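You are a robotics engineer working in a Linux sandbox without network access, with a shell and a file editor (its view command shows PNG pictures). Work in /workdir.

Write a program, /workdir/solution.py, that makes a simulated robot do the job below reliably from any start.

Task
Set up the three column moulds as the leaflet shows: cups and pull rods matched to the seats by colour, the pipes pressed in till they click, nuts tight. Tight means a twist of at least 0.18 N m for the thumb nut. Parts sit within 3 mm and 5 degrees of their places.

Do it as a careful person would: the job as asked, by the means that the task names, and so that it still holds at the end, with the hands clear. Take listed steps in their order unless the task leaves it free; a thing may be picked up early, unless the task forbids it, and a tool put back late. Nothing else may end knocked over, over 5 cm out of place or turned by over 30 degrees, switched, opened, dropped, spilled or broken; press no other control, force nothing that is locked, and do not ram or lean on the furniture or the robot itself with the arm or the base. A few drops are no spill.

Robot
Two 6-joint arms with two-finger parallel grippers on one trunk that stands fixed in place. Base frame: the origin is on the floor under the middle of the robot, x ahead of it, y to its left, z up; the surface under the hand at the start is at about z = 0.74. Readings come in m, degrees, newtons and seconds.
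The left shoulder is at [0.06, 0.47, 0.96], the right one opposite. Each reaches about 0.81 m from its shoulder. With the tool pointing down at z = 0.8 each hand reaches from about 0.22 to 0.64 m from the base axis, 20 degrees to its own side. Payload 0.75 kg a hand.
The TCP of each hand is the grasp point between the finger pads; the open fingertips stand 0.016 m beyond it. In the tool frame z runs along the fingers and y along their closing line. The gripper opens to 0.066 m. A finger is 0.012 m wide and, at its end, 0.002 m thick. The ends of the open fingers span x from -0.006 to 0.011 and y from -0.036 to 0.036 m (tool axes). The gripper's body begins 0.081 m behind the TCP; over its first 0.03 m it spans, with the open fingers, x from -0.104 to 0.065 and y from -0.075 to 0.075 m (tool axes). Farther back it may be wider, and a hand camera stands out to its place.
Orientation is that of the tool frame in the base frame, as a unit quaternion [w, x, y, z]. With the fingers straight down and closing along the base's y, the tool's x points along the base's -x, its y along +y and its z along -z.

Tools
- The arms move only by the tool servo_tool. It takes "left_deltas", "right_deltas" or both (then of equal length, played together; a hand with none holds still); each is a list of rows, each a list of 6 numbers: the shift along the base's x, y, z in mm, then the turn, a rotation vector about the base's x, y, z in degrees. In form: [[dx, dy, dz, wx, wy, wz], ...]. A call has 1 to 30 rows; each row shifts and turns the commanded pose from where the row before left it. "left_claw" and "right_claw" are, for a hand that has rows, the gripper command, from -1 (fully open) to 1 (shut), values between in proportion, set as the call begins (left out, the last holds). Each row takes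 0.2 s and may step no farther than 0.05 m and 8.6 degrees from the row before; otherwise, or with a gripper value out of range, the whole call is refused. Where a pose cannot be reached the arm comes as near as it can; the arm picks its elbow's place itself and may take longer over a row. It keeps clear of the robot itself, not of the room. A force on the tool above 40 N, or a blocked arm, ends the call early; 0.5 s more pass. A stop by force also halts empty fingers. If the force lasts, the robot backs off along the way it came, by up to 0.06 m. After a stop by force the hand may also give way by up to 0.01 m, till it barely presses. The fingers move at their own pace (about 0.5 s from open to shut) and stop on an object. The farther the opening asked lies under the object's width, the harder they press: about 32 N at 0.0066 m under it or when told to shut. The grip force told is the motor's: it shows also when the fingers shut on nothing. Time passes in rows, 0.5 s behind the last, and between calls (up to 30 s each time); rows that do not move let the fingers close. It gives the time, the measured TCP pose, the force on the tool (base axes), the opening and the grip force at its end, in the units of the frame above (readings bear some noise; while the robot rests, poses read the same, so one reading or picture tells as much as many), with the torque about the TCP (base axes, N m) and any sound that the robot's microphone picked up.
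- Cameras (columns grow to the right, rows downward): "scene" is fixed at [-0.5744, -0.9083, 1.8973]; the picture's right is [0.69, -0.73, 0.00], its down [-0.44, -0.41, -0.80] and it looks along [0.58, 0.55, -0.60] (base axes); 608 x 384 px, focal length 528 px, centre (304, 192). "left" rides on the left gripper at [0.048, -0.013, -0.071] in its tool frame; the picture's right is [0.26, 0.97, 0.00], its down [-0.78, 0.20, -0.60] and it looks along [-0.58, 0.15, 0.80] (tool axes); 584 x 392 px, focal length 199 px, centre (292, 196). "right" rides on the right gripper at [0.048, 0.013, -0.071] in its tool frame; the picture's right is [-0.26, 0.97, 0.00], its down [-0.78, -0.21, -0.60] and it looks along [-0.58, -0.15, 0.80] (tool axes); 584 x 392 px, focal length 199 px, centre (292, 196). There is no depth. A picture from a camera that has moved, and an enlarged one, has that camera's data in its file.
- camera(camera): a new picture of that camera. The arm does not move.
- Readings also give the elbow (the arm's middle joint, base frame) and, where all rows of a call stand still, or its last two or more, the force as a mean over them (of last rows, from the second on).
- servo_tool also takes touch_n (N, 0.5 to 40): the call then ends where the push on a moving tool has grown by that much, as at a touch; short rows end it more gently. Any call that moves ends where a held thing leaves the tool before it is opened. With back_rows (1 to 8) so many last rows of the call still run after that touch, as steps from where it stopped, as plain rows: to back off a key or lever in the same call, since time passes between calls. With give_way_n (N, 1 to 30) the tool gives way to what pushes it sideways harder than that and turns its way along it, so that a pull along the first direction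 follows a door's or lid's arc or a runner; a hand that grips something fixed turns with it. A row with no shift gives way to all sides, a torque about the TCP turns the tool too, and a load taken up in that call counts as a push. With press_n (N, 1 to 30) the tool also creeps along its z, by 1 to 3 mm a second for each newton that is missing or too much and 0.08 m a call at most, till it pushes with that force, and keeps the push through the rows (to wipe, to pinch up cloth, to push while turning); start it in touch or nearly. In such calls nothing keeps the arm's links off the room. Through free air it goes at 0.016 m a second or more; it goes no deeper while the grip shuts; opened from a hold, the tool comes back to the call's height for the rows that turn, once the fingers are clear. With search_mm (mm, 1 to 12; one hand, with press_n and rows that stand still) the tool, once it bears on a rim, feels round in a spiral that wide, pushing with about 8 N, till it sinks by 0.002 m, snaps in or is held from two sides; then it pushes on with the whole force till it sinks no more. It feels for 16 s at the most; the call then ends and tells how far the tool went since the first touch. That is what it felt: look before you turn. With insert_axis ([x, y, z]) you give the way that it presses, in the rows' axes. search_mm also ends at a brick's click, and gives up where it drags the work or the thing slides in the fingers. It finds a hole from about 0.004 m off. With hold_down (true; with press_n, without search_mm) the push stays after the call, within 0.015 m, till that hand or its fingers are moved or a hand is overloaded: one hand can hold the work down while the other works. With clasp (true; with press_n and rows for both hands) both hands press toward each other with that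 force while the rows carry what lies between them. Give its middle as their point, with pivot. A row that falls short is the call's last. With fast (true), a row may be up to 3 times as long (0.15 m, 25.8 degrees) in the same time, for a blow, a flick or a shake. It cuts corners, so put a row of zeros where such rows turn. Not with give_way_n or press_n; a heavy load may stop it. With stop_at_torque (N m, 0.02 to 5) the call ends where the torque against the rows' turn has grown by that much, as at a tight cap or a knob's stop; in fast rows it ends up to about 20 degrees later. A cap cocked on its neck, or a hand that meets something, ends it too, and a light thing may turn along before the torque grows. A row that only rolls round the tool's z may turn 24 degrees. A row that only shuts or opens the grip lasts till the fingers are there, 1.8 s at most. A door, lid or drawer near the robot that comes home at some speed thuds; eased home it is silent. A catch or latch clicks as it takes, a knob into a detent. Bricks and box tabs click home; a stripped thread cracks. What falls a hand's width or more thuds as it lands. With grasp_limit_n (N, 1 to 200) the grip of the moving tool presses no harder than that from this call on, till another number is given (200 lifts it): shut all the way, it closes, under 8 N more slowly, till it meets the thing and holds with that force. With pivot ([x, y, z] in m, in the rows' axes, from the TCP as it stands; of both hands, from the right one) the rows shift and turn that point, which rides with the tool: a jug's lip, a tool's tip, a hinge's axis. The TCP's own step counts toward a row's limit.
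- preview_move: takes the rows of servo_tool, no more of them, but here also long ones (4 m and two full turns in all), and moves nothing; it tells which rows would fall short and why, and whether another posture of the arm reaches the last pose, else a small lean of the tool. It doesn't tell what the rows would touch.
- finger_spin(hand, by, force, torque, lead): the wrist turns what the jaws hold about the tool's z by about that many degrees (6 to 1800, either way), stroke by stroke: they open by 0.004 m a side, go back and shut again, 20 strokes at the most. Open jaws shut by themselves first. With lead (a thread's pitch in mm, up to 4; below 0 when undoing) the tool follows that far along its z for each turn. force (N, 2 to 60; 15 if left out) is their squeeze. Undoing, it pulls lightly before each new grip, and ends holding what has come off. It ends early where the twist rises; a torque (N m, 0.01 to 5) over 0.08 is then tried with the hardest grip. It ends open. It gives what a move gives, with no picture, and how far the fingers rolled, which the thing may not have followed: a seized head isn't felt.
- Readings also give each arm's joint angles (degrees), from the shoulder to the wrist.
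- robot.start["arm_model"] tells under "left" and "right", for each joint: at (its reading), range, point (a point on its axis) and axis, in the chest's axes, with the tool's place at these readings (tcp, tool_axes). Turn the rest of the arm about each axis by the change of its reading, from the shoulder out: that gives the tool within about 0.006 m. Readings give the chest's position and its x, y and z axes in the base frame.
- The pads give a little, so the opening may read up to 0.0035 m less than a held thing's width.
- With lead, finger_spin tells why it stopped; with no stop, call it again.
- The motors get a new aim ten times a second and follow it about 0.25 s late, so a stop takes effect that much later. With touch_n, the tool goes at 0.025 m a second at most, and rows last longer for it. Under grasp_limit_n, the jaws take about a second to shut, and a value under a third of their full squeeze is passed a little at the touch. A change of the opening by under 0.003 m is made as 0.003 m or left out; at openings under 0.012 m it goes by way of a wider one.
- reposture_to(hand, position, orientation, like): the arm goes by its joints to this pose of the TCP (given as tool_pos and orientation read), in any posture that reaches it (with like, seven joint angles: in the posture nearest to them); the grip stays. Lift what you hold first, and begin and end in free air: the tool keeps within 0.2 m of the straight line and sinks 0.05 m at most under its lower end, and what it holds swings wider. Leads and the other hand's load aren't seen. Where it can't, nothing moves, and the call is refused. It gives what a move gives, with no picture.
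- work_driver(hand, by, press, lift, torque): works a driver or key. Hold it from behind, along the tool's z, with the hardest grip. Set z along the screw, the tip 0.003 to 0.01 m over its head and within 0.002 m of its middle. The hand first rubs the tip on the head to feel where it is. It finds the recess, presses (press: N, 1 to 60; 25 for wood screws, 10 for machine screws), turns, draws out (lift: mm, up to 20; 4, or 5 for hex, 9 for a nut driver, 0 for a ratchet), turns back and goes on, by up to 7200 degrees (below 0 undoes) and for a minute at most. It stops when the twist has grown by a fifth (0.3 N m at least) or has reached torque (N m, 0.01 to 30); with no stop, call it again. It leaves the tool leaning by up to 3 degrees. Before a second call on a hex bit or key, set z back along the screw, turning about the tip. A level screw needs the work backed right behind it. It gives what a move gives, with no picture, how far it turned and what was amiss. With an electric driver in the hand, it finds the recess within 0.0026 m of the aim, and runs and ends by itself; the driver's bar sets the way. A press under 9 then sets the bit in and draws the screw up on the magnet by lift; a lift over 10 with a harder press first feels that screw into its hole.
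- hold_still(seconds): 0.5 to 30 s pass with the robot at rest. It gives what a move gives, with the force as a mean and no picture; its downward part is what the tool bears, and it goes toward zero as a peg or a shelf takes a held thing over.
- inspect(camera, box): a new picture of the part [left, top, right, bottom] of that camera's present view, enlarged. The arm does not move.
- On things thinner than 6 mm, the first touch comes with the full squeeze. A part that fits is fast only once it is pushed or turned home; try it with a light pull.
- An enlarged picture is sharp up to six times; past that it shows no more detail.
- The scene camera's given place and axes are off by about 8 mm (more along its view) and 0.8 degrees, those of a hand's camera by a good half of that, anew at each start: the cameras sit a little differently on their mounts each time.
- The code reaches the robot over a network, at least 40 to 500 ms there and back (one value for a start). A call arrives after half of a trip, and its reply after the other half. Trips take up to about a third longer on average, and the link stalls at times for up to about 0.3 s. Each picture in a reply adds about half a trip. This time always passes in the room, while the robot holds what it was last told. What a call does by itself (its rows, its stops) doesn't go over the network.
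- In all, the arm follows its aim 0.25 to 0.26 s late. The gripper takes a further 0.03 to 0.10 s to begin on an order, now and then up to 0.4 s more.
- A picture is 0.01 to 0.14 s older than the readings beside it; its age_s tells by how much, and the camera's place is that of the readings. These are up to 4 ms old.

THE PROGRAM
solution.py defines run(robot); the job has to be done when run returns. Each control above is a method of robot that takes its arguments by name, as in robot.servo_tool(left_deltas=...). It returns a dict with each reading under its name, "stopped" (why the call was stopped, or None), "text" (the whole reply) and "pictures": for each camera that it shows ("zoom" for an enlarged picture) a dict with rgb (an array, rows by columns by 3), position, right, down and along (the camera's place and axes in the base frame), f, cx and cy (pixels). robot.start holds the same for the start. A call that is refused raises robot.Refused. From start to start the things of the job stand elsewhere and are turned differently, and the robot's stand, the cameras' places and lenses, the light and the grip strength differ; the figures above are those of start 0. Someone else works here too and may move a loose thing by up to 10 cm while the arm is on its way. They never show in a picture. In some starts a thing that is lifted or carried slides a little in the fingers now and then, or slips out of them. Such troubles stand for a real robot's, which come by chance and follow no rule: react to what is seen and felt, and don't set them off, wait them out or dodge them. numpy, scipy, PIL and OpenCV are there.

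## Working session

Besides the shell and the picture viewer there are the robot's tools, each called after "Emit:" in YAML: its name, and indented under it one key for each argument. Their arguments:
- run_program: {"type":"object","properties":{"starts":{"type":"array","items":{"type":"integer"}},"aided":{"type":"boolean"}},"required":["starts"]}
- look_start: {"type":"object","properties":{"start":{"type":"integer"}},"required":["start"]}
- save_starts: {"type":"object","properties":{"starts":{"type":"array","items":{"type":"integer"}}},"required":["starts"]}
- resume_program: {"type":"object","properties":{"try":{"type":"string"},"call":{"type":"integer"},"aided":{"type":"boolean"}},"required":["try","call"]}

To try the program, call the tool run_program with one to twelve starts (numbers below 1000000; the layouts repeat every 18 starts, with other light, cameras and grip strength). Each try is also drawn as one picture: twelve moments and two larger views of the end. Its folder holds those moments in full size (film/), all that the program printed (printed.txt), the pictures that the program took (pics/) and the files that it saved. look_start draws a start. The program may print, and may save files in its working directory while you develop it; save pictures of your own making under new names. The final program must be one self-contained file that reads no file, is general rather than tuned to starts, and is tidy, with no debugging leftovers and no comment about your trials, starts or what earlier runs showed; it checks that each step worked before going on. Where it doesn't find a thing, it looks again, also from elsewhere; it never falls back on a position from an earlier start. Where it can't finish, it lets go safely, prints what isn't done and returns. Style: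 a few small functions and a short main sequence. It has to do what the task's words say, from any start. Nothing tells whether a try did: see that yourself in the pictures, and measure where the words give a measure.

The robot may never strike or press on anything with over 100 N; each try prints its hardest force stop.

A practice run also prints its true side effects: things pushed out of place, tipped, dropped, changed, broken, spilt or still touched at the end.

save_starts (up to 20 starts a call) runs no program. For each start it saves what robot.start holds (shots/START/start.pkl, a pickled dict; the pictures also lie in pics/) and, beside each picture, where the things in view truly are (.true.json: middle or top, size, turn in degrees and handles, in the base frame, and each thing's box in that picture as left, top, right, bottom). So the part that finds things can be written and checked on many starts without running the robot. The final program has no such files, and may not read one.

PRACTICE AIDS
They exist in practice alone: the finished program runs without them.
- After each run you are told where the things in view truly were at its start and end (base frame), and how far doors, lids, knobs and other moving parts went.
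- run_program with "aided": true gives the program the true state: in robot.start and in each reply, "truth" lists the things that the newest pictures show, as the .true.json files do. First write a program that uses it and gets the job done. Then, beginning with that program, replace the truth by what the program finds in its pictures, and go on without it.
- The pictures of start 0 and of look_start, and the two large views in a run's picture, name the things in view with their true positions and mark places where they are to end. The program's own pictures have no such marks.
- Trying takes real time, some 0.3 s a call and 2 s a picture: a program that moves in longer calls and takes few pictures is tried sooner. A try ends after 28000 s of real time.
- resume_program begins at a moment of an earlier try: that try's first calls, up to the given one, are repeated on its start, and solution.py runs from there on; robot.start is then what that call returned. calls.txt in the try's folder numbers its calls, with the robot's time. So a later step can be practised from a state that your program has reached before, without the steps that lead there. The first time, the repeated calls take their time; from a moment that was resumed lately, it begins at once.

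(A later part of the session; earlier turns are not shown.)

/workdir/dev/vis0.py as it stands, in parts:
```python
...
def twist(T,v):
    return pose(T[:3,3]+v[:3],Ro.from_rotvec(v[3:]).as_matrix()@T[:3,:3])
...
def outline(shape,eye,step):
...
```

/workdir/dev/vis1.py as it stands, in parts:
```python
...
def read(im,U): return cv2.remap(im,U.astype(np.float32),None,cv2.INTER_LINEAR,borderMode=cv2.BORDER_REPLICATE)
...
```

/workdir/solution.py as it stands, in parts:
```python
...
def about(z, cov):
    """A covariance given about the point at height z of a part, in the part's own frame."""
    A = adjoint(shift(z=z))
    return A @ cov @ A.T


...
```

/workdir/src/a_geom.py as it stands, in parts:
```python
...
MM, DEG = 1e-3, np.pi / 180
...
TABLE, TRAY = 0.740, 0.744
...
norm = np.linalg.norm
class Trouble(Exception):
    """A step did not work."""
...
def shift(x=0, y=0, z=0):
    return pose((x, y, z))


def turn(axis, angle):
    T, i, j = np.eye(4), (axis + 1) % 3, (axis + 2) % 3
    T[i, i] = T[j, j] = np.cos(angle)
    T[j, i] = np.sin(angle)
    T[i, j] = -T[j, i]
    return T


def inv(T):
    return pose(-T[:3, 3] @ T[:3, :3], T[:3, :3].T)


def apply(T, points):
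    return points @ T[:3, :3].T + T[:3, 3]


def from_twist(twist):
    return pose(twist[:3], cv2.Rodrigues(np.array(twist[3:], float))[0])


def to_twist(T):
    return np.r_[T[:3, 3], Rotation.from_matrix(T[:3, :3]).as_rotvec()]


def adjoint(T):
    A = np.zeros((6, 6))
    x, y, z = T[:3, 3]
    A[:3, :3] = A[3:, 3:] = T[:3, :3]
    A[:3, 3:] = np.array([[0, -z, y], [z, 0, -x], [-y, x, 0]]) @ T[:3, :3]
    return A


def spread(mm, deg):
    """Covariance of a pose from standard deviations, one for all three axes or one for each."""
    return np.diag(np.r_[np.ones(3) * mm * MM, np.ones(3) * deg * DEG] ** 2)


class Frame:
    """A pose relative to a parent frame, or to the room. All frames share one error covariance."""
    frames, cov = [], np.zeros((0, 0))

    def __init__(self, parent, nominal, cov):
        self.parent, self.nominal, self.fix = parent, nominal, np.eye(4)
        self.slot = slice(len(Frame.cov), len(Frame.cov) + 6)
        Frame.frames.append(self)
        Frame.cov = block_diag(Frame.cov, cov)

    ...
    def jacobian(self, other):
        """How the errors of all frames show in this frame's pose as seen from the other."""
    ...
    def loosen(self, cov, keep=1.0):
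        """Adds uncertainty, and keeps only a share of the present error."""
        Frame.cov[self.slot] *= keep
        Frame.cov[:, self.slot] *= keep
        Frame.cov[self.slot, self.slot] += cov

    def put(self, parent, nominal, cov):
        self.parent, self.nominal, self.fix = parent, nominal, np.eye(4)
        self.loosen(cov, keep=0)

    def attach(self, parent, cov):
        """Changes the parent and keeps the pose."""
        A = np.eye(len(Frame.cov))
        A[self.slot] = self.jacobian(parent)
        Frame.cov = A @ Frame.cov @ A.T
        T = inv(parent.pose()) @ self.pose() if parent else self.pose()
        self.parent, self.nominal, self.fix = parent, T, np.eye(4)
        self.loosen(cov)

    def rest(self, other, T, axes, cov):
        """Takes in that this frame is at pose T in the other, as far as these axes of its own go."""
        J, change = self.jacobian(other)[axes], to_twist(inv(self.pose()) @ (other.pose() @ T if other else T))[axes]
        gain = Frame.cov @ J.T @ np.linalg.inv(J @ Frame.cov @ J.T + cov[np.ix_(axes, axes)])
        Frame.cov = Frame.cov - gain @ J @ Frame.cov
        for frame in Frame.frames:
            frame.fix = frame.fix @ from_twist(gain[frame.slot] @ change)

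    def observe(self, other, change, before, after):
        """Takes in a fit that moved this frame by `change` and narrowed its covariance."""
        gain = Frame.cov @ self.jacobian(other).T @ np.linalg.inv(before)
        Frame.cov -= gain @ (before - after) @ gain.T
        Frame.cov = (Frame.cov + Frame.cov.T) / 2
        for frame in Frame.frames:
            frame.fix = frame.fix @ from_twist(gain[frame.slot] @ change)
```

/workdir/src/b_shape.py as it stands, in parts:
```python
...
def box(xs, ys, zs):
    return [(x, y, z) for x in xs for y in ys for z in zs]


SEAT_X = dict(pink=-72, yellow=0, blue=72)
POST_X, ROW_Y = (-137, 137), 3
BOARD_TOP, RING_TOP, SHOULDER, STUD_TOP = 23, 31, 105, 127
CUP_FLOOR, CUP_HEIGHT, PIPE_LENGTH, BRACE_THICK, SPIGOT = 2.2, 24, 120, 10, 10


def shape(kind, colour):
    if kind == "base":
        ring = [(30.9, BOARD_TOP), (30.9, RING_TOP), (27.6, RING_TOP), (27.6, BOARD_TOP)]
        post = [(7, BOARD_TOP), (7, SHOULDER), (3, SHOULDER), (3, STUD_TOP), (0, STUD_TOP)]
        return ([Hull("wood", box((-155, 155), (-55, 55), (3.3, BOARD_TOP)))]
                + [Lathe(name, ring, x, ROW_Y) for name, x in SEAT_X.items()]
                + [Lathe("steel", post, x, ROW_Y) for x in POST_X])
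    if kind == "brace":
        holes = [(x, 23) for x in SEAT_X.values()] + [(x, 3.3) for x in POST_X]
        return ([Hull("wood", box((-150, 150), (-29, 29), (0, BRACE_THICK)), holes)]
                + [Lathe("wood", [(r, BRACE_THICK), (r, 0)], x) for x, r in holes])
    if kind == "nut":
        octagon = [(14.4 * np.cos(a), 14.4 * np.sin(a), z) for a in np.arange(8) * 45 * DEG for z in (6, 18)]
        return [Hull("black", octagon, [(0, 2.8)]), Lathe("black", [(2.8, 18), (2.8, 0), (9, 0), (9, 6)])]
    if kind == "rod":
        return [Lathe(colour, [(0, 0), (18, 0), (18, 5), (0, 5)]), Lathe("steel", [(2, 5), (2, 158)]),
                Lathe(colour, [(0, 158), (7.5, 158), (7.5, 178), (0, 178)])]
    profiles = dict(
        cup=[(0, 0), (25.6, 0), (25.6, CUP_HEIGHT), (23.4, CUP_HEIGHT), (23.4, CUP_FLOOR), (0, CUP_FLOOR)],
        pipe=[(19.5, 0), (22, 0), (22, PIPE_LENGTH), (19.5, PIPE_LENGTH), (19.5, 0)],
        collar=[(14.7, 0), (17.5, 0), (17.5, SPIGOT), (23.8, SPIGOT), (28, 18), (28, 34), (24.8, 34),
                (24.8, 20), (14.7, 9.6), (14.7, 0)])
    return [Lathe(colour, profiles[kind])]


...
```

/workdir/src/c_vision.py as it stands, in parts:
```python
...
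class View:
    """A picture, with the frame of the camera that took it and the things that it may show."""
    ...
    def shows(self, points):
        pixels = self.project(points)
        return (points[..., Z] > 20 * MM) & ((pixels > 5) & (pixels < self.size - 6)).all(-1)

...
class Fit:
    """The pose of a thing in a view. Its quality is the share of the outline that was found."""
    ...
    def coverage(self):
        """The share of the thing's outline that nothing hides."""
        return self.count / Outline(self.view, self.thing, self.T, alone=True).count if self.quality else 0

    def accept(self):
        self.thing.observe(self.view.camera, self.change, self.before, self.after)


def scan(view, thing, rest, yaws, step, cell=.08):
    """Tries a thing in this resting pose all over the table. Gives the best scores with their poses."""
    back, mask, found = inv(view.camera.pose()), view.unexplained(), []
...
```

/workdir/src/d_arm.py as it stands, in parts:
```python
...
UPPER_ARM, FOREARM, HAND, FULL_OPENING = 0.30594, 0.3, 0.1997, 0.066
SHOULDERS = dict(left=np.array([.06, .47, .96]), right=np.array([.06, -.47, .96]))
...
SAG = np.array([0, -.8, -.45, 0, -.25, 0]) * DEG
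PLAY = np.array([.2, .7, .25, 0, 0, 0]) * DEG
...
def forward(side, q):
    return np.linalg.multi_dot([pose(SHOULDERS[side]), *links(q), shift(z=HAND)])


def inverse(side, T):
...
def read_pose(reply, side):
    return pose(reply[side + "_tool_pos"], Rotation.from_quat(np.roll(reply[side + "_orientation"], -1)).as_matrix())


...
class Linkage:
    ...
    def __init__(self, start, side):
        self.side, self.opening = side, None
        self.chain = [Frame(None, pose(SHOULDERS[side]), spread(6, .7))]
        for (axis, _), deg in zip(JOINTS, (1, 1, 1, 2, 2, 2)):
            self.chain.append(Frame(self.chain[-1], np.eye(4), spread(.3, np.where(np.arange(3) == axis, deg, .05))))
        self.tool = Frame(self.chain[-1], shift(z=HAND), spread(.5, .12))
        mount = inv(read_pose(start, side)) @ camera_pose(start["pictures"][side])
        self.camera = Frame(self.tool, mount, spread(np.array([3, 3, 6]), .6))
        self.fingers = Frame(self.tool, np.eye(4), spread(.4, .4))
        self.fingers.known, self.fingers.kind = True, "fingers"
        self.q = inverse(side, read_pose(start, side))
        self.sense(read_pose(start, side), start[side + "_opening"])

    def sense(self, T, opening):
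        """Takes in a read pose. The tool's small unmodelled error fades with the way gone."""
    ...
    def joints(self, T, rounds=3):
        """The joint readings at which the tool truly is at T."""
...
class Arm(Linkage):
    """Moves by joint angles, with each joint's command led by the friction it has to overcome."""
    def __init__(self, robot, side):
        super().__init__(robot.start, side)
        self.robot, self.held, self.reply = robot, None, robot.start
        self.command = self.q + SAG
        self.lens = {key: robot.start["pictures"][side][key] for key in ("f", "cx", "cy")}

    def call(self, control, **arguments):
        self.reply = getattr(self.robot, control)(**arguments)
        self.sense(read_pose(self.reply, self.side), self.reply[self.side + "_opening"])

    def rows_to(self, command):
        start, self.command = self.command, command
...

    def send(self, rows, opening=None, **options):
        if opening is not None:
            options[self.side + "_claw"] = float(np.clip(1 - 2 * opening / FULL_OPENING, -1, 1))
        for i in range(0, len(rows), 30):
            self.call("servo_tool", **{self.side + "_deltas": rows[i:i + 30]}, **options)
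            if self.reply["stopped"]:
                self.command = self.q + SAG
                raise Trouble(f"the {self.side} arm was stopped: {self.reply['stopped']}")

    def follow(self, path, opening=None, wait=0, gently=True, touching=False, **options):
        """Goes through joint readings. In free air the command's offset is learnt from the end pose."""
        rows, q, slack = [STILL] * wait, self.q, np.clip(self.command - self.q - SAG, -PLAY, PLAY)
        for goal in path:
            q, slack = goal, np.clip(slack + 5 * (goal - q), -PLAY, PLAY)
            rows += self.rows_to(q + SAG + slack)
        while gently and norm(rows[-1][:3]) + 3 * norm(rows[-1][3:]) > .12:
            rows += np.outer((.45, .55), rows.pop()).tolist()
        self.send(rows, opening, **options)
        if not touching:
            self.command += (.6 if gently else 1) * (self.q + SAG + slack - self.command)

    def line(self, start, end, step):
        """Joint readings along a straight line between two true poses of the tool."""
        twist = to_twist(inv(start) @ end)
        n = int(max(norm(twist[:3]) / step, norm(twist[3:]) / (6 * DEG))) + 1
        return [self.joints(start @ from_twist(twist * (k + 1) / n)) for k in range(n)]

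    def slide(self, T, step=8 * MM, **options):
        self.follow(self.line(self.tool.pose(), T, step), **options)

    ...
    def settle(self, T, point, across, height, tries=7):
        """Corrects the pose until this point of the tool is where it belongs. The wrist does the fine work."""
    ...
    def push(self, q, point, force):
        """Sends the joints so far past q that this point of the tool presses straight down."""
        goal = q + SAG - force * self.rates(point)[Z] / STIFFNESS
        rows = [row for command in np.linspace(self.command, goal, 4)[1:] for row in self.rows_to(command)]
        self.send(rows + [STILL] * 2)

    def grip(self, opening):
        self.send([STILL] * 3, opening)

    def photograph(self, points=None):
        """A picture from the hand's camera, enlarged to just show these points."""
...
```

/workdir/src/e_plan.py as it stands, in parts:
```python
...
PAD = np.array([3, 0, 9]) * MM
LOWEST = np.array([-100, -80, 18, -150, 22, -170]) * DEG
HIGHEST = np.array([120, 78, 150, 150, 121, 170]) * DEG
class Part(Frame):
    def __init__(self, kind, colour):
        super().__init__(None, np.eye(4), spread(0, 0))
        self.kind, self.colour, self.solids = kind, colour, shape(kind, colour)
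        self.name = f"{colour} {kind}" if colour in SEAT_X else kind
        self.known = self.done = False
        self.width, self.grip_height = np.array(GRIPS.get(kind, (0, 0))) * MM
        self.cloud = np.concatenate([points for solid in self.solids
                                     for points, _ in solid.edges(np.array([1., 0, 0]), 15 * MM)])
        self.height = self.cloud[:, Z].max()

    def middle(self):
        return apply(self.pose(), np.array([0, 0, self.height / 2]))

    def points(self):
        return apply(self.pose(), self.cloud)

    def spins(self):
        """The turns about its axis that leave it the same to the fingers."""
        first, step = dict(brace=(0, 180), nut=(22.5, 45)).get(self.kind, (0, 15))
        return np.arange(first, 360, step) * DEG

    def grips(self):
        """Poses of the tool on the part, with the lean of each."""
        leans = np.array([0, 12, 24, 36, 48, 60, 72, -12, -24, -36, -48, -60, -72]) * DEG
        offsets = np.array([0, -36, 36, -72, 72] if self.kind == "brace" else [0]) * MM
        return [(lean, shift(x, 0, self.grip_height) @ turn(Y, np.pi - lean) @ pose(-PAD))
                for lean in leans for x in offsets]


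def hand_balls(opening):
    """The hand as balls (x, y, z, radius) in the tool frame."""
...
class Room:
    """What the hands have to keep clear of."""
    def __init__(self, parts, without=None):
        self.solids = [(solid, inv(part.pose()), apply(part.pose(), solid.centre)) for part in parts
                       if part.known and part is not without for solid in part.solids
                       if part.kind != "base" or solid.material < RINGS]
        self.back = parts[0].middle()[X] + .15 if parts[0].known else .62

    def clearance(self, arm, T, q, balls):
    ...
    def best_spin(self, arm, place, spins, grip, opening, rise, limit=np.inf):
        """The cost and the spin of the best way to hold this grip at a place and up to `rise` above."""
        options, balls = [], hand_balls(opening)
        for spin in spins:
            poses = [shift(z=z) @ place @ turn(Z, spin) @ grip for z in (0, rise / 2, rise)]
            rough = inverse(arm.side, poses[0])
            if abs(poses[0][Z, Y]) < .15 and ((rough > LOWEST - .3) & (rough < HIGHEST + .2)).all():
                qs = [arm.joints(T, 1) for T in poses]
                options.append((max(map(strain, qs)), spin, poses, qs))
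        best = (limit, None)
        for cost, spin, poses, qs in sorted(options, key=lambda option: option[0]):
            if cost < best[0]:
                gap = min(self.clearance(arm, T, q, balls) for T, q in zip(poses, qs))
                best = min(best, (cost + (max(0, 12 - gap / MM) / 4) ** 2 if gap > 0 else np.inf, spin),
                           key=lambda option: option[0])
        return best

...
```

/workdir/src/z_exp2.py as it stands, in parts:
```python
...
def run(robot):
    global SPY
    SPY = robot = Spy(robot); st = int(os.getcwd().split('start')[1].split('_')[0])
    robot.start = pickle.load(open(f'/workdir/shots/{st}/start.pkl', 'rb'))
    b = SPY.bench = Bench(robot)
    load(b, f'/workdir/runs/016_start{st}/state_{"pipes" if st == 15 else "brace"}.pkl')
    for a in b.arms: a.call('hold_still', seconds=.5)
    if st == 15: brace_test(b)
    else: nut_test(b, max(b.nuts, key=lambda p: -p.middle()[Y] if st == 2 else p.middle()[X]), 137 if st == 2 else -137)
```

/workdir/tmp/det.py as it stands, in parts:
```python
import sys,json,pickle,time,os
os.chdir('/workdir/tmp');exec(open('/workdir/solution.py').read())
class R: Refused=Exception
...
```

```bash
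cd /workdir; cp -r src tmp/src_v2; python3 - <<'E'
import re
def sub(path, a, b):
    s=open(path).read(); assert s.count(a)==1,(path,a,s.count(a)); open(path,'w').write(s.replace(a,b))
# geometry helpers
sub('src/a_geom.py','''class Frame:
''','''def about(T, cov):
    """A covariance that is given for a frame at pose T, as it holds for the origin."""
    return adjoint(T) @ cov @ adjoint(T).T


def tilt(T):
    return np.arccos(np.clip(T[Z, Z], -1, 1))


def heading(T):
    return np.arctan2(T[Y, X], T[X, X])


class Frame:
''')
sub('src/a_geom.py','''    return np.diag(np.r_[np.ones(3) * mm * MM, np.ones(3) * deg * DEG] ** 2)''','''    return np.diag(np.r_[np.full(3, MM) * mm, np.full(3, DEG) * deg] ** 2)''')
sub('src/a_geom.py','''    def rest(self, other, T, axes, cov):
        """Takes in that this frame is at pose T in the other, as far as these axes of its own go."""
        J, change = self.jacobian(other)[axes], to_twist(inv(self.pose()) @ (other.pose() @ T if other else T))[axes]
        gain = Frame.cov @ J.T @ np.linalg.inv(J @ Frame.cov @ J.T + cov[np.ix_(axes, axes)])
        Frame.cov = Frame.cov - gain @ J @ Frame.cov
        for frame in Frame.frames:
            frame.fix = frame.fix @ from_twist(gain[frame.slot] @ change)
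''','''    def stand(self, level):
        """Takes in that this frame stands upright on the xy plane of that pose."""
        J, T = self.jacobian(self.parent)[2:5], inv(level) @ self.pose()
        change = to_twist(inv(T) @ shift(*T[:2, 3]) @ turn(Z, heading(T)))[2:5]
        gain = Frame.cov @ J.T @ np.linalg.inv(J @ Frame.cov @ J.T + spread(.3, .15)[2:5, 2:5])
        Frame.correct(gain @ change, gain @ J @ Frame.cov)
''')
sub('src/a_geom.py','''        Frame.cov -= gain @ (before - after) @ gain.T
        Frame.cov = (Frame.cov + Frame.cov.T) / 2
        for frame in Frame.frames:
            frame.fix = frame.fix @ from_twist(gain[frame.slot] @ change)
''','''        Frame.correct(gain @ change, gain @ (before - after) @ gain.T)

    @staticmethod
    def correct(errors, narrowing):
        Frame.cov = Frame.cov - (narrowing + narrowing.T) / 2
        for frame in Frame.frames:
            frame.fix = frame.fix @ from_twist(errors[frame.slot])
''')
sub('src/a_geom.py','''        Frame.cov = A @ Frame.cov @ A.T
''','''        Frame.cov = A @ (Frame.cov + Frame.cov.T) @ A.T / 2
''')
sub('src/b_shape.py','''BOARD_TOP, RING_TOP, SHOULDER, STUD_TOP = 23, 31, 105, 127
CUP_FLOOR, CUP_HEIGHT, PIPE_LENGTH, BRACE_THICK, SPIGOT = 2.2, 24, 120, 10, 10
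''','''BOARD_TOP, SEAT_FLOOR, RING_TOP, SHOULDER, STUD_TOP = 23, 24.5, 31, 105, 127
CUP_FLOOR, PIPE_STOP, CUP_HEIGHT, PIPE_LENGTH, ROD_LENGTH = 2.2, 3.7, 24, 120, 178
BRACE_THICK, SPIGOT, PITCH = 10, 10, 1
''')
sub('src/b_shape.py','(7.5, 178), (0, 178)','(7.5, ROD_LENGTH), (0, ROD_LENGTH)')
sub('src/c_vision.py','''        self.thing.observe(self.view.camera, self.change, self.before, self.after)
''','''        self.thing.observe(self.view.camera, self.change, self.before, self.after)

    def pose(self):
        return self.view.camera.pose() @ self.T
''')
sub('src/d_arm.py','''        self.robot, self.held, self.reply = robot, None, robot.start
''','''        self.robot, self.held, self.reply, self.heard = robot, None, robot.start, ""
''')
sub('src/d_arm.py','''    def call(self, control, **arguments):
        self.reply = getattr(self.robot, control)(**arguments)
        self.sense(read_pose(self.reply, self.side), self.reply[self.side + "_opening"])

''','')
sub('src/d_arm.py','''    def send(self, rows, opening=None, **options):
        if opening is not None:
            options[self.side + "_claw"] = float(np.clip(1 - 2 * opening / FULL_OPENING, -1, 1))
        for i in range(0, len(rows), 30):
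            self.call("servo_tool", **{self.side + "_deltas": rows[i:i + 30]}, **options)
''','''    def send(self, rows, opening=None):
        claw = {} if opening is None else {self.side + "_claw": float(1 - 2 * opening / FULL_OPENING)}
        for i in range(0, len(rows), 30):
            self.reply = self.robot.servo_tool(**{self.side + "_deltas": rows[i:i + 30]}, **claw)
            self.sense(read_pose(self.reply, self.side), self.reply[self.side + "_opening"])
            self.heard += str(self.reply.get("heard") or "")
''')
sub('src/d_arm.py','gently=True, touching=False, **options):','gently=True, touching=False):')
sub('src/d_arm.py','self.send(rows, opening, **options)','self.send(rows, opening)')
sub('src/d_arm.py','''    def grip(self, opening):
''','''    def twist(self):
        """The torque about the tool's own axis."""
        return self.reply[self.side + "_torque"] @ self.tool.pose()[:3, Z]

    def grip(self, opening):
''')
sub('src/d_arm.py','spread(.3, np.where(np.arange(3) == axis, deg, .05))','spread(.3, np.where(np.arange(3) == axis, deg, .05))')
sub('src/d_arm.py','spread(np.array([3, 3, 6]), .6)','spread((3, 3, 6), .6)')
# parts
sub('src/e_plan.py','''        self.known = self.done = False
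''','''        self.known, self.home, self.place = False, None, None
''')
sub('src/e_plan.py','''    def spins(self):
''','''    def rests(self):
        """The ways in which it may stand or lie on the table, each with the headings to try."""
        if self.kind in ("base", "brace"):
            return [(shift(z=TABLE if self.kind == "base" else TRAY), np.arange(0, 360, 5) * DEG)]
        rests = [(shift(z=TRAY), [0])]
        if self.kind in ("pipe", "rod", "cup"):
            T = turn(X, (93.6 if self.kind == "rod" else 90) * DEG) @ shift(z=-self.height / 2)
            rests.append((shift(z=TRAY - apply(T, self.cloud)[:, Z].min()) @ T, np.arange(0, 360, 7.5) * DEG))
        return rests

    def lay(self, T):
        """Assumes that it rests on the table somewhere near T. Gives the covariance of a close search."""
        lift, slant = dict(base=(.3, .1), nut=(3, 10)).get(self.kind, (2.5, 1))
        level = shift(z=self.height / 2) @ pose(axes=T[:3, :3].T)
        self.put(None, T, about(level, spread((50, 50, lift), (slant, slant, 20))))
        return about(level, spread((5, 5, 99), (99, 99, 15 if self.kind == "nut" else 4)))

    def jolt(self, mm, deg):
        """Allows for its having moved in the fingers."""
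        self.loosen(about(shift(z=self.grip_height), spread(mm, (deg, deg, deg / 3))))

    def gape(self):
        return min(FULL_OPENING, self.width + 18 * MM)

    def spins(self):
''')
sub('src/e_plan.py','''        self.back = parts[0].middle()[X] + .15 if parts[0].known else .62
''','''        self.back = parts[0].middle()[X] + .15 if parts[0].known else .62
''')
sub('src/e_plan.py','''if gap > 0 else np.inf, spin),''','''if gap > -2 * MM else np.inf, spin),''')
E
cat > src/f_job.py <<'E'
# ---------------------------------------------------------------- looking

SEEN, FOUND = .35, .47


def note(*words):
    pass


def spot(view, part):
    """Looks all over a view for a part whose place is not known, and takes it in if it is there."""
    others = [thing.middle() for thing in view.things if isinstance(thing, Part) and thing.known and not thing.parent]
    best, last = (FOUND, None, None), part.pose()
    for rest, yaws in part.rests():
        tried = []
        for score, T in scan(view, part, rest, yaws, (3.2 if len(yaws) == 1 else 7) * MM):
            if score < .14 or len(tried) == 6 or best[0] > .7:
                break
            if all(abs(T - other)[:3, 3].max() > .015 or abs(T - other).max() > .5 for other in tried):
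                tried.append(T)
                for _ in range(3):
                    fit = Fit(view, part, part.lay(T))
                    merit = fit.quality * fit.coverage()
                    if merit < .25 or any(norm(apply(fit.pose(), [0, 0, part.height / 2]) - c) < .022 for c in others):
                        break
                    best = max(best, (merit, T, fit), key=lambda option: option[0])
                    swing = heading(fit.pose() @ inv(rest))
                    T = shift(*(fit.pose() @ inv(rest) @ shift(z=rest[Z, 3]))[:2, 3]) @ turn(Z, swing) @ rest
    merit, T, fit = best
    part.lay(T if fit else last)
    if fit:
        fit.accept()
        part.known = True
        note("found", part.name, merit, part.middle() / MM, tilt(part.pose()) / DEG)


def stations():
    """Places to look at the table from: the side, the tool's pose and the corners of what it shows."""
    for x, z, depth, ys in ((.3, 1.135, .39, (-.12, -.32, .08, .26)), (.29, 1.02, .24, (-.04, -.22, -.4, .06, .22, .38)),
                            (.42, 1.02, .24, (-.1, -.25, -.42, .1, .25, .4))):
        for y in ys:
            corners = box((x - .035, x - .035 + depth), (y - .17, y + .17), [TRAY]) + [(x + depth - .1, y, .9)]
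            yield "left" if y > 0 else "right", shift(x, y, z) @ turn(Y, np.pi - 10 * DEG), np.array(corners)


class Bench:
    """The two arms and the parts, and the ways to see and to handle them."""

    def __init__(self, robot):
        self.arms = [Arm(robot, side) for side in SHOULDERS]
        self.base, self.brace = Part("base", "wood"), Part("brace", "wood")
        self.cups, self.rods = ({colour: Part(kind, colour) for colour in SEAT_X} for kind in ("cup", "rod"))
        self.pipes, self.collars, self.nuts = ([Part(kind, colour) for _ in range(n)] for kind, colour, n in
                                               (("pipe", "white", 3), ("collar", "black", 3), ("nut", "black", 2)))
        self.parts = [self.base, self.brace, *self.cups.values(), *self.collars, *self.pipes, *self.rods.values(), *self.nuts]
        self.columns, self.away = {}, set(self.arms)
        for arm in self.arms:
            self.look(arm, picture=robot.start["pictures"][arm.side])

    def other(self, arm):
        return self.arms[arm is self.arms[0]]

    def seat(self, x, z):
        """A place on the base's row of seats, as a function that follows the base."""
        return lambda: self.base.pose() @ shift(x * MM, ROW_Y * MM, z * MM)

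    def look(self, arm, first=(), points=None, picture=None):
        """Takes a picture and fits the known parts to it: these first, then, in a wide view, those near."""
        view = View(picture or arm.photograph(points), arm.camera, self.parts + [each.fingers for each in self.arms])
        centre = first[0].middle() if first else arm.tool.pose()[:3, 3]
        near = sorted((part for part in self.parts if part.known), key=lambda part: norm(part.middle() - centre))
        view.fits = {}
        for thing in ([] if arm.held else [arm.fingers]) + [self.base, *first] + near[:7 if points is None else 0]:
            if thing.known and thing not in view.fits:
                fit = view.fits[thing] = Fit(view, thing)
                if fit.quality > SEEN:
                    fit.accept()
        return view

    def watch(self, arm, parts, points):
        """Looks closely from the working hand and from the other one. Tells how well each part was seen."""
        self.base.loosen(spread((.3, .3, 0), (0, 0, .1)))
        views = [self.look(eye, parts, points) for eye in (arm, self.other(arm))]
        return {part: max(view.fits[part].quality for view in views) for part in (self.base, *parts)}

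    def search(self):
        """Looks from one station after another until every part is known."""
        lost = [part for part in self.parts if not part.known]
        tour = list(stations())
        if 0 < len(lost) < len(self.parts):
            tour.sort(key=lambda station: norm(station[2].mean(0) - lost[0].middle()))
        for side, T, corners in tour:
            if lost:
                arm = self.arms[side == "right"]
                self.travel(arm, T, FULL_OPENING)
                view = self.look(arm, self.parts, corners)
                for part in lost:
                    twins = [twin for twin in lost[:lost.index(part)] if twin.name == part.name and not twin.known]
                    if (self.base.known or part is self.base) and not twins:
                        spot(view, part)
                lost = [part for part in lost if not part.known]
        if lost:
            raise Trouble("cannot find: " + ", ".join(part.name for part in lost))

    # ------------------------------------------------------------ moving

    def park(self, arm):
        """Puts a hand where it is out of the way and sees the base from the side."""
        side = np.sign(SHOULDERS[arm.side][Y])
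        x, y = np.clip(self.base.middle()[:2], (.47, -.12), (.56, .12)) if self.base.known else (.5, 0)
        T = shift(x - .21, y + .27 * side, 1.04) @ turn(Z, -50 * DEG * side) @ turn(Y, np.pi - 32 * DEG)
        arm.follow(self.way(arm, T), FULL_OPENING, gently=False)
        self.away.discard(arm)
        if self.base.known:
            self.look(arm)

    def way(self, arm, T):
        balls = hand_balls(FULL_OPENING)
        if arm.held:
            cloud = apply(inv(arm.tool.pose()), arm.held.points())
            balls = np.r_[balls, np.c_[cloud, np.zeros(len(cloud))]]
        return Room(self.parts + [self.other(arm).fingers], arm.held).path(arm, arm.joints(T), balls)

    def travel(self, arm, T, opening=None):
        """Moves a hand through free air, after parking the other one."""
        if self.other(arm) in self.away:
            self.park(self.other(arm))
        self.away.add(arm)
        arm.follow(self.way(arm, T), opening, gently=False)
        if arm.held:
            self.check_grip(arm)
            arm.held.jolt(1, 3)

    @staticmethod
    def check_grip(arm):
        part = arm.held
        if abs(arm.opening - part.width + MM) > 4 * MM:
            part.attach(None, spread(0, 0))
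            part.known, arm.held = False, None
            raise Trouble(f"the {part.name} is not in the fingers")

    def approach(self, arm, part, aim, opening):
        """Brings the open fingers round a part, to the tool pose `aim()`."""
        rise = part.points()[:, Z].max() - apply(aim(), PAD)[Z] + .017
        self.travel(arm, shift(z=rise + .02) @ aim(), opening)
        for again in (True, False):
            part.loosen(about(shift(z=part.grip_height), spread(1, .3)))
            fits = self.look(arm, [part]).fits
            gone = [thing for thing, fit in fits.items() if thing in self.parts and not thing.parent and
                    (fit.quality < SEEN if thing is part else fit.count > 60 and fit.quality < .15)]
            for thing in gone:
                thing.known = False
            if gone:
                raise Trouble(f"the {gone[0].name} is not where it was")
            if again:
                arm.slide(shift(z=rise) @ aim())
        arm.settle(shift(z=rise) @ aim(), PAD, 1.5 * MM, 6 * MM)
        arm.slide(shift(z=2 * MM) @ aim())
        arm.settle(aim(), PAD, 1.2 * MM, 1.5 * MM)

    def pick(self, arm, part, grip):
        self.approach(arm, part, lambda: part.pose() @ grip, part.gape())
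        if tilt(part.pose()) < 4 * DEG and not part.parent:
            part.home = shift(*part.pose()[:3, 3]) @ turn(Z, heading(part.pose()))
        arm.grip(0)
        arm.held = part
        part.attach(arm.tool, spread(0, 0))
        part.jolt(1.5, 2)
        self.check_grip(arm)
        arm.rise(.035, gently=False)
        self.look(arm, [part])
        note("in hand", part.name, to_twist(grip @ inv(arm.tool.pose()) @ part.pose()) / UNITS, arm.reply[arm.side + "_gripper_force"])

    def choose(self, part, source, target, entry, fussy):
        """The cost of the best way to take a part from one pose to another, with its arm and grip."""
        room, best = Room(self.parts, part), (40, None, None)
        for lean, grip in part.grips():
            cost = fussy * (lean / (30 * DEG)) ** 2 + abs(grip[X, 3] + PAD[X]) * 20 * (part.kind == "brace")
            for arm in self.arms:
                if cost < best[0]:
                    there, spin = room.best_spin(arm, target, part.spins(), grip, part.width + 6 * MM, entry + .02, best[0] - cost)
                    if spin is not None:
                        here, spin = room.best_spin(arm, source, part.spins(), grip, part.gape(), .04, best[0] - cost - there)
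                        if spin is not None:
                            best = (cost + here + there, arm, turn(Z, spin) @ grip)
        return best

    def free_places(self):
        """Where cups stood that are gone now, the nearest to the middle first."""
        taken = np.concatenate([part.points() for part in self.parts if part.known and not part.parent])
        homes = [cup.home for cup in self.cups.values() if cup.home is not None]
        return sorted((T for T in homes if norm(taken[:, :2] - T[:2, 3], axis=1).min() > .032), key=lambda T: abs(T[Y, 3]))

    def fetch(self, parts, target, entry, fussy):
        """Takes the handiest of these parts in a grip in which it can be put in, by way of a free place if need be."""
        options = []
        for part in parts:
            ends = [np.eye(4)] + [shift(z=part.height) @ turn(X, np.pi)] * int(part.kind == "pipe" and tilt(part.pose()) > 1)
            for end in ends:
                options.append((*self.choose(part, part.pose() @ end, target, entry, fussy), part, end, None))
                for place in self.free_places()[:2] if options[-1][0] > 7 and part is not self.brace else ():
                    first, arm, grip = self.choose(part, part.pose() @ end, place, 0, .2)
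                    options.append((first + self.choose(part, place, target, entry, fussy)[0] + 5, arm, grip, part, end, place))
        cost, arm, grip, part, end, place = min(options, key=lambda option: option[0])
        note("fetch", part.name, cost, arm and (arm.side, tilt(grip @ turn(Y, np.pi)) / DEG), "relay" * (place is not None))
        if cost >= 40:
            raise Trouble(f"no arm can bring the {part.name} to its place")
        if end[Z, 3]:
            part.put(None, part.pose() @ end, spread(2, 1))
        self.pick(arm, part, grip)
        if place is None:
            return arm
        self.set_down(arm, place)
        return self.fetch([part], target, entry, fussy)

    def bring(self, arm, place, rise):
        """Brings the held part over `place()`. Gives the tool's aim as a function of the part's pose."""
        part = arm.held

        def grip():
            return inv(part.pose()) @ arm.tool.pose()

        def aim(T):
            return place() @ T @ turn(Z, spin) @ grip()

        spins = part.spins() - part.spins()[0]
        spin = Room(self.parts, part).best_spin(arm, place(), spins, grip(), part.width + 6 * MM, rise + .015)[1]
        if spin is None:
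            raise Trouble(f"the {part.name} cannot be brought to its place in this grip")
        self.travel(arm, aim(shift(z=rise + .025)))
        return aim

    def sight(self, arm, rim, guides):
        """Measures where the foot of the held part is against the rim that it has to meet."""
        part = arm.held
        foot = part.cloud[part.cloud[:, Z] < .06]
        for _ in range(3):
            self.check_grip(arm)
            seen = self.watch(arm, [*guides, part], np.r_[apply(part.pose(), foot), apply(rim @ shift(z=-.02), foot)])
            if guides and max(seen[guide] for guide in (self.base, *guides)) < SEEN:
                self.base.known = False
                raise Trouble("the base is not where it was")
            if seen[part] > FOUND:
                return
            part.jolt(5, 10)
        raise Trouble(f"the {part.name} cannot be made out in the fingers")

    def line_up(self, arm, place, aim, T, guides):
        """Holds the part at the pose T over its place, to half a millimetre."""
        arm.slide(aim(shift(z=2.5 * MM) @ T))
        arm.held.jolt(.3, 1)
        self.sight(arm, place() @ T, guides)
        arm.settle(aim(T), apply(inv(arm.tool.pose()), arm.held.pose()[:3, 3]), .5 * MM, 2.5 * MM)
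        note("lined up", arm.held.name, to_twist(inv(place() @ T) @ arm.held.pose()) / UNITS)

    @staticmethod
    def lower(arm, place, z):
        """Moves the held part's foot straight to this height over its place. Tells how high it stays."""
        way = apply(place(), np.array([0, 0, z])) - arm.held.pose()[:3, 3]
        arm.slide(pose(way) @ arm.tool.pose(), 4 * MM, touching=True)
        note("lowered", arm.held.name, z * 1000, (inv(place()) @ arm.held.pose())[:3, 3] / MM)
        return (inv(place()) @ arm.held.pose())[Z, 3]

    def enter(self, arm, place, aim, entry, guides):
        """Gets the held part past the rim that it meets at `entry` over its place."""
        for _ in range(8):
            self.line_up(arm, place, aim, shift(z=entry + 3.5 * MM), guides)
            if self.lower(arm, place, entry - 8 * MM) < entry - 2.5 * MM:
                return
        raise Trouble(f"the {arm.held.name} does not go in")

    def release(self, arm, place, parent, slack=0):
        """Lets go, lifts the hand clear and checks that the part stands at its place or within `slack` above."""
        part, arm.held = arm.held, None
        part.attach(parent, spread(2, 1.5))
        arm.grip(part.gape())
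        arm.rise(part.points()[:, Z].max() - apply(arm.tool.pose(), PAD)[Z] + .03)
        seen = self.watch(arm, [part], part.points())[part]
        T = inv(place()) @ part.pose()
        note("released", part.name, seen, to_twist(T) / UNITS)
        if seen < SEEN:
            part.attach(None, spread(0, 0))
            part.known = False
        if seen < SEEN or tilt(T) > 6 * DEG or not -4 * MM < T[Z, 3] < slack + 3.5 * MM or parent and norm(T[:2, 3]) > 4 * MM:
            raise Trouble(f"the {part.name} does not stand at its place")
        part.stand(place() @ shift(z=T[Z, 3] * (slack > 0)))
        part.place = parent and place

    def set_down(self, arm, T):
        aim = self.bring(arm, lambda: T, 0)
        self.sight(arm, T, [])
        arm.slide(aim(shift(z=6 * MM)))
        self.lower(arm, lambda: T, -3 * MM)
        self.release(arm, lambda: T, None)

    def tidy_up(self):
        """Empties the hands and finds whatever is not known."""
        for arm in self.away:
            if arm.held:
                self.check_grip(arm)
                part = arm.held
                homes = [part.home] if part.home is not None else self.free_places()
                arm.rise(max(.01, TABLE + .17 - part.points()[:, Z].min()))
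                self.set_down(arm, homes[0] if homes else shift(*part.middle()[:2], TRAY))
                break
            if arm.opening < 5 * MM or arm.tool.pose()[Z, 3] < TABLE + .13:
                arm.grip(FULL_OPENING)
                arm.rise(.05)
        self.search()


UNITS = np.r_[[MM] * 3, [DEG] * 3]


E
cat > src/g_job.py <<'E'
# ---------------------------------------------------------------- the job

def loose(parts):
    return [part for part in parts if not part.place]


def insert(bench, parts, place, entry, guides, fussy=1, over=0):
    """Fetches one of these parts and gets it past the rim at `entry` mm over its place, from `over` mm up."""
    entry, rise = entry * MM, max(entry, over) * MM
    arm = bench.fetch(parts, place(), rise, fussy)
    aim = bench.bring(arm, place, rise)
    bench.sight(arm, place() @ shift(z=rise), guides)
    if over:
        bench.line_up(arm, place, aim, shift(z=rise + 5 * MM), guides)
    bench.enter(arm, place, aim, entry, guides)
    return arm


def put_cup(bench, colour):
    place = bench.seat(SEAT_X[colour], SEAT_FLOOR)
    arm = insert(bench, [bench.cups[colour]], place, RING_TOP - SEAT_FLOOR, [bench.base])
    bench.lower(arm, place, -3 * MM)
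    bench.release(arm, place, bench.base)


def press(arm, point):
    """Presses straight down with this point of the tool, harder and harder, till something snaps."""
    q, start, arm.heard = arm.q, apply(arm.tool.pose(), point), ""
    for force in (6, 10, 14, 17, 20, 23, 26, 30):
        way = apply(arm.tool.pose(), point) - start
        if "snap" in arm.heard or way[Z] < -6 * MM:
            break
        q = q + arm.joints(shift(*-.7 * way[:2]) @ arm.tool.pose()) - arm.q
        arm.push(q, point, force)
        note("pressed", force, (apply(arm.tool.pose(), point) - start) / MM, arm.heard)
    arm.push(arm.q, point, 0)
    return "snap" in arm.heard


def put_pipe(bench, colour):
    cup = bench.cups[colour]

    def place():
        return cup.pose() @ shift(z=PIPE_STOP * MM)

    if colour not in bench.columns:
        arm = insert(bench, loose(bench.pipes), place, CUP_HEIGHT - PIPE_STOP, [cup], fussy=2)
        pipe = arm.held
        bench.lower(arm, place, 2 * MM)
        bench.lower(arm, place, -3.5 * MM)
        pipe.clicked = press(arm, apply(inv(arm.tool.pose()) @ pipe.pose(), np.array([0, 0, pipe.grip_height])))
        pipe.put(cup, shift(z=PIPE_STOP * MM), spread(.4, .1))
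        cup.loosen(spread((1, 1, 0), 0))
        bench.release(arm, place, cup)
        bench.columns[colour] = pipe
    if not bench.columns[colour].clicked:
        press_rim(bench, bench.columns[colour])


def press_rim(bench, pipe):
    """Presses a pipe home with the shut fingertips set across its rim."""
    room, tip = Room(bench.parts, pipe), np.array([3.5, 0, 16]) * MM
    options = [(*room.best_spin(arm, pipe.pose(), pipe.spins(), touch, 0, .04), lean, arm, touch)
               for lean in np.arange(0, 40, 10) * DEG for arm in bench.arms
               for touch in [shift(20.7 * MM, 0, pipe.height) @ turn(Y, np.pi - lean) @ pose(-tip)]]
    _, spin, _, arm, touch = min(options, key=lambda option: option[0] + 8 * option[2] ** 2)
    if spin is not None:
        bench.travel(arm, pipe.pose() @ turn(Z, spin) @ shift(z=.03) @ touch, 0)
        bench.watch(arm, [pipe], pipe.points())
        arm.settle(pipe.pose() @ turn(Z, spin) @ shift(z=5 * MM) @ touch, tip, .7 * MM, 2 * MM)
        arm.rise(-9 * MM, 3 * MM, touching=True)
        pipe.clicked = press(arm, tip)
        arm.rise(.04)
    if not pipe.clicked:
        raise Trouble("a pipe does not click")


def put_brace(bench):
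    """The near edges of the holes go down past the pipes' rims first and draw the pipes into line."""
    seat, pipes = bench.seat(0, SHOULDER), [bench.columns[colour] for colour in SEAT_X]
    entry, stud = (SEAT_FLOOR + PIPE_STOP + PIPE_LENGTH - SHOULDER) * MM, (STUD_TOP - SHOULDER) * MM
    near = -np.sign(seat()[X, Y])

    def over_pipes():
        x, y, _ = np.array([apply(inv(seat()) @ pipe.pose(), np.array([0, 0, pipe.height])) for pipe in pipes]).T
        x = x - np.array(list(SEAT_X.values())) * MM
        return seat() @ shift((x.min() + x.max()) / 2, y.mean()) @ turn(Z, (y[2] - y[0]) / (2 * SEAT_X["blue"] * MM))

    def rolled(aside, up, deg):
        return shift(0, near * aside * MM, entry + up * MM) @ turn(X, -near * deg * DEG)

    arm = bench.fetch([bench.brace], seat(), entry, 1)
    aim = bench.bring(arm, over_pipes, entry)
    bench.sight(arm, seat() @ shift(z=entry), pipes)
    for _ in range(6):
        bench.line_up(arm, over_pipes, aim, rolled(2.5, 7.5, 8), pipes)
        note("tops", *[apply(inv(seat()) @ pipe.pose(), np.array([0, 0, pipe.height])) / MM for pipe in pipes])
        for T in (rolled(2.5, -2, 8), rolled(-1, -5, 8), rolled(0, -9, 0)):
            arm.slide(aim(T), 2 * MM, touching=True)
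            note("rolling", to_twist(inv(seat() @ shift(z=entry)) @ bench.brace.pose() @ turn(Z, np.pi * (bench.brace.pose()[:3, X] @ seat()[:3, X] < 0))) / UNITS)
        for pipe in pipes:
            pipe.parent.loosen(spread((1, 1, 0), .2))
        if bench.lower(arm, over_pipes, entry - 12 * MM) < entry - 5 * MM:
            break
    else:
        raise Trouble("the brace does not go over the pipes")
    bench.enter(arm, seat, lambda T: aim(inv(over_pipes()) @ seat() @ T), stud, [bench.base])
    bench.lower(arm, seat, 5 * MM)
    bench.lower(arm, seat, -4 * MM)
    bench.release(arm, seat, bench.base)
    for pipe in pipes:
        pipe.parent.loosen(spread((1, 1, 0), .2))


def put_nut(bench, x):
    place = bench.seat(x, SHOULDER + BRACE_THICK)
    if x not in bench.columns:
        arm = insert(bench, loose(bench.nuts), place, STUD_TOP - SHOULDER - BRACE_THICK, [bench.base], fussy=3)
        nut = arm.held
        bench.lower(arm, place, MM)
        bench.release(arm, place, bench.base, slack=6 * MM)
        bench.columns[x] = nut
    tighten(bench, bench.columns[x], place)


def plan_strokes(bench, nut, place):
    """The arm, the grip and the first spin of the best quarter turns of a nut."""
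    room, spins, options = Room(bench.parts, nut), np.arange(24) * 15 * DEG, []
    for arm in bench.arms:
        for lean, grip in nut.grips()[:4]:
            costs = np.array([room.best_spin(arm, place(), [spin], grip, nut.gape(), .02)[0] for spin in spins])
            options += [(np.roll(costs, -i)[:7].max() + 4 * (lean / (30 * DEG)) ** 2, arm, grip, spins[i] + 90 * DEG)
                        for i in range(24)]
    cost, *plan = min(options, key=lambda option: option[0])
    note("strokes", cost, plan[0].side, tilt(plan[1] @ turn(Y, np.pi)) / DEG, plan[2] / DEG)
    if cost == np.inf:
        raise Trouble("no arm can turn the nut")
    return plan


def tighten(bench, nut, place):
    """Runs a nut down by quarter turns, and feels for its seat in small steps over the last millimetre."""
    arm, grip, first = plan_strokes(bench, nut, place)
    twists = []

    def height():
        return (inv(place()) @ nut.pose())[Z, 3]

    def at(spin, sink=0):
        return place() @ shift(z=height() - sink) @ turn(Z, spin) @ grip

    def start():
        return first + 22.5 * DEG - (first - heading(inv(place()) @ nut.pose())) % (45 * DEG)

    bench.approach(arm, nut, lambda: at(start()), nut.gape())
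    for stroke in range(60):
        spins = start() - np.arange(1, 13) * 7.5 * DEG
        arm.settle(at(start()), PAD, 1.5 * MM, 2.5 * MM)
        for k, some in enumerate(np.split(spins, 12 if height() < 1.3 * MM else 1)):
            arm.follow([arm.joints(at(spin, MM)) for spin in some], 0, wait=3 * (k == 0), gently=False, touching=True)
            twists.append(arm.twist())
            note("turned", stroke, k, height() / MM, twists[-1], arm.opening / MM, to_twist(inv(at(some[-1])) @ arm.tool.pose()) / UNITS)
            if len(some) == 1 and np.median(twists) - twists[-1] > .3:
                arm.push(arm.q, PAD, 0)
                arm.grip(nut.gape())
                arm.rise(.04)
                nut.loosen(spread((.2, .2, .5), (.2, .2, 20)))
                bench.watch(arm, [nut], nut.points())
                note("tight at", height() / MM)
                if height() > MM:
                    raise Trouble("a nut sticks above its seat")
                return
        nut.fix = nut.fix @ turn(Z, -90 * DEG) @ shift(z=-PITCH * MM / 4 * (height() > 0))
        arm.follow([arm.joints(at(spin)) for spin in np.linspace(spins[-1], start(), 13)[1:]], nut.gape(), wait=3)
        if stroke % 3 == 2:
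            nut.loosen(spread((.2, .2, .5), (.2, .2, 6)))
            bench.base.loosen(spread((.7, .7, 0), (0, 0, .3)))
            bench.watch(arm, [bench.brace, nut], apply(nut.pose(), nut.cloud * 2))
            note("nut at", to_twist(inv(place()) @ nut.pose()) / UNITS)
    raise Trouble("a nut does not tighten")


def put_rod(bench, colour):
    pipe = bench.columns[colour]

    def place():
        return pipe.pose() @ shift(z=(CUP_FLOOR - PIPE_STOP) * MM)

    arm = insert(bench, [bench.rods[colour]], place, PIPE_LENGTH + PIPE_STOP - CUP_FLOOR, [pipe])
    bench.lower(arm, place, 6 * MM)
    bench.lower(arm, place, -3 * MM)
    bench.release(arm, place, bench.base)


def put_collar(bench, colour):
    pipe, rod = bench.columns[colour], bench.rods[colour]

    def place():
        return pipe.pose() @ shift(z=(PIPE_LENGTH - SPIGOT) * MM)

    knob = CUP_FLOOR + ROD_LENGTH - PIPE_STOP - PIPE_LENGTH + SPIGOT
    arm = insert(bench, loose(bench.collars), place, SPIGOT, [pipe, rod], over=knob)
    bench.lower(arm, place, -3 * MM)
    bench.release(arm, place, bench.base)


def far_first(bench, parts):
    """The seats' colours, from the farthest from these parts to the nearest."""
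    centre = np.mean([part.middle() for part in parts], 0)
    return sorted(SEAT_X, key=lambda colour: -abs(bench.seat(SEAT_X[colour], 0)()[Y, 3] - centre[Y]))


def insist(bench, step, *arguments):
    """Does a step. After trouble it empties the hands, finds the parts again and has another go."""
    for _ in range(6):
        try:
            bench.tidy_up()
            return step(bench, *arguments)
        except Trouble as trouble:
            print("Trying again:", trouble)
    raise Trouble("giving up")


def assemble(bench):
    insist(bench, Bench.search)
    for colour in SEAT_X:
        insist(bench, put_cup, colour)
    for colour in far_first(bench, bench.pipes):
        insist(bench, put_pipe, colour)
    insist(bench, put_brace)
    for x in POST_X:
        insist(bench, put_nut, x)
    for colour in far_first(bench, bench.rods.values()):
        insist(bench, put_rod, colour)
    for colour in far_first(bench, bench.collars):
        insist(bench, put_collar, colour)


def run(robot):
    bench = Bench(robot)
    try:
        assemble(bench)
        print("The three moulds are set up.")
    except Trouble as trouble:
        print("Not finished:", trouble, "- not in place:", ", ".join(part.name for part in loose(bench.parts[1:])))
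    for arm in list(bench.away):
        bench.park(arm)


E
cat > src/y_dev.py <<'E'
# ---- development only
import pickle, time, os, sys, builtins, traceback
np.set_printoptions(suppress=True, linewidth=200, precision=1)
LOG = SPY = None
def note(*words):
    global LOG
    LOG = LOG or open('log.txt', 'w')
    builtins.print(*[round(float(w), 2) if isinstance(w, float) else w for w in words], file=LOG, flush=True)
    if words[0] in ('released', 'lined up', 'lowered', 'in hand', 'found') and SPY and SPY.truth:
        held = [a.held for a in SPY.bench.arms if a.held] or sorted((p for p in SPY.bench.parts if p.name == words[1] and p.known), key=lambda p: min(norm(p.middle() - a.tool.pose()[:3, 3]) for a in SPY.bench.away))
        if words[0] != 'found': tell(held[0])
    if words[0] in ('nut at', 'tight at') and SPY.truth: tell(*[n for n in SPY.bench.nuts if n.place], SPY.bench.base)
def print(*words):
    note('!!', *words); builtins.print(*words)
class Spy:
    def __init__(s, robot):
        s.r, s.start, s.Refused, s.n, s.truth = robot, robot.start, robot.Refused, 0, robot.start.get('truth')
        s.f = open('calls.pkl', 'wb'); s.bench = None; s.t = 0
    def __getattr__(s, name):
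        def call(**k):
            r = getattr(s.r, name)(**k); s.n += 1; s.truth = r.get('truth', s.truth); s.t = r.get('t', s.t)
            side = k.get('hand') or ('left' if 'left_deltas' in k else 'right')
            arm = s.bench and s.bench.arms[side == 'right']
            pickle.dump(dict(n=s.n, name=name, k=k, r={a: b for a, b in r.items() if a not in ('pictures',)}, cmd=arm and arm.command, side=side), s.f); s.f.flush()
            if name not in ('camera', 'inspect'):
                extra = {a: b for a, b in r.items() if b and not a.startswith(('left_', 'right_', 'chest')) and a not in ('t', 'text', 'pictures', 'truth') and 'joints allow' not in a}
                opts = {a: (len(b) if a.endswith('deltas') else round(b, 2) if isinstance(b, float) else b) for a, b in k.items()}
                note('   #%d t%.0f' % (s.n, r['t']), name if name != 'servo_tool' else '', opts, np.array(r[side + '_tool_pos']) * 1000, 'miss', '[%s]' % ' '.join('%.2f' % v for v in (inverse(side, read_pose(r, side)) - arm.goal) / DEG) if arm and hasattr(arm, 'goal') else '', 'F', r.get(side + '_mean force', r[side + '_force']), 'o', '%.1f' % (r[side + '_opening'] * 1000), extra or '')
            return r
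        return call
def true_pose(t):
    return pose(t['centre']) @ turn(Z, t['yaw'] * DEG) @ turn(X, np.pi / 2 * (t['tilt'] > 80)) @ shift(z=-t['size'][2] / 2)
def truth_of(part):
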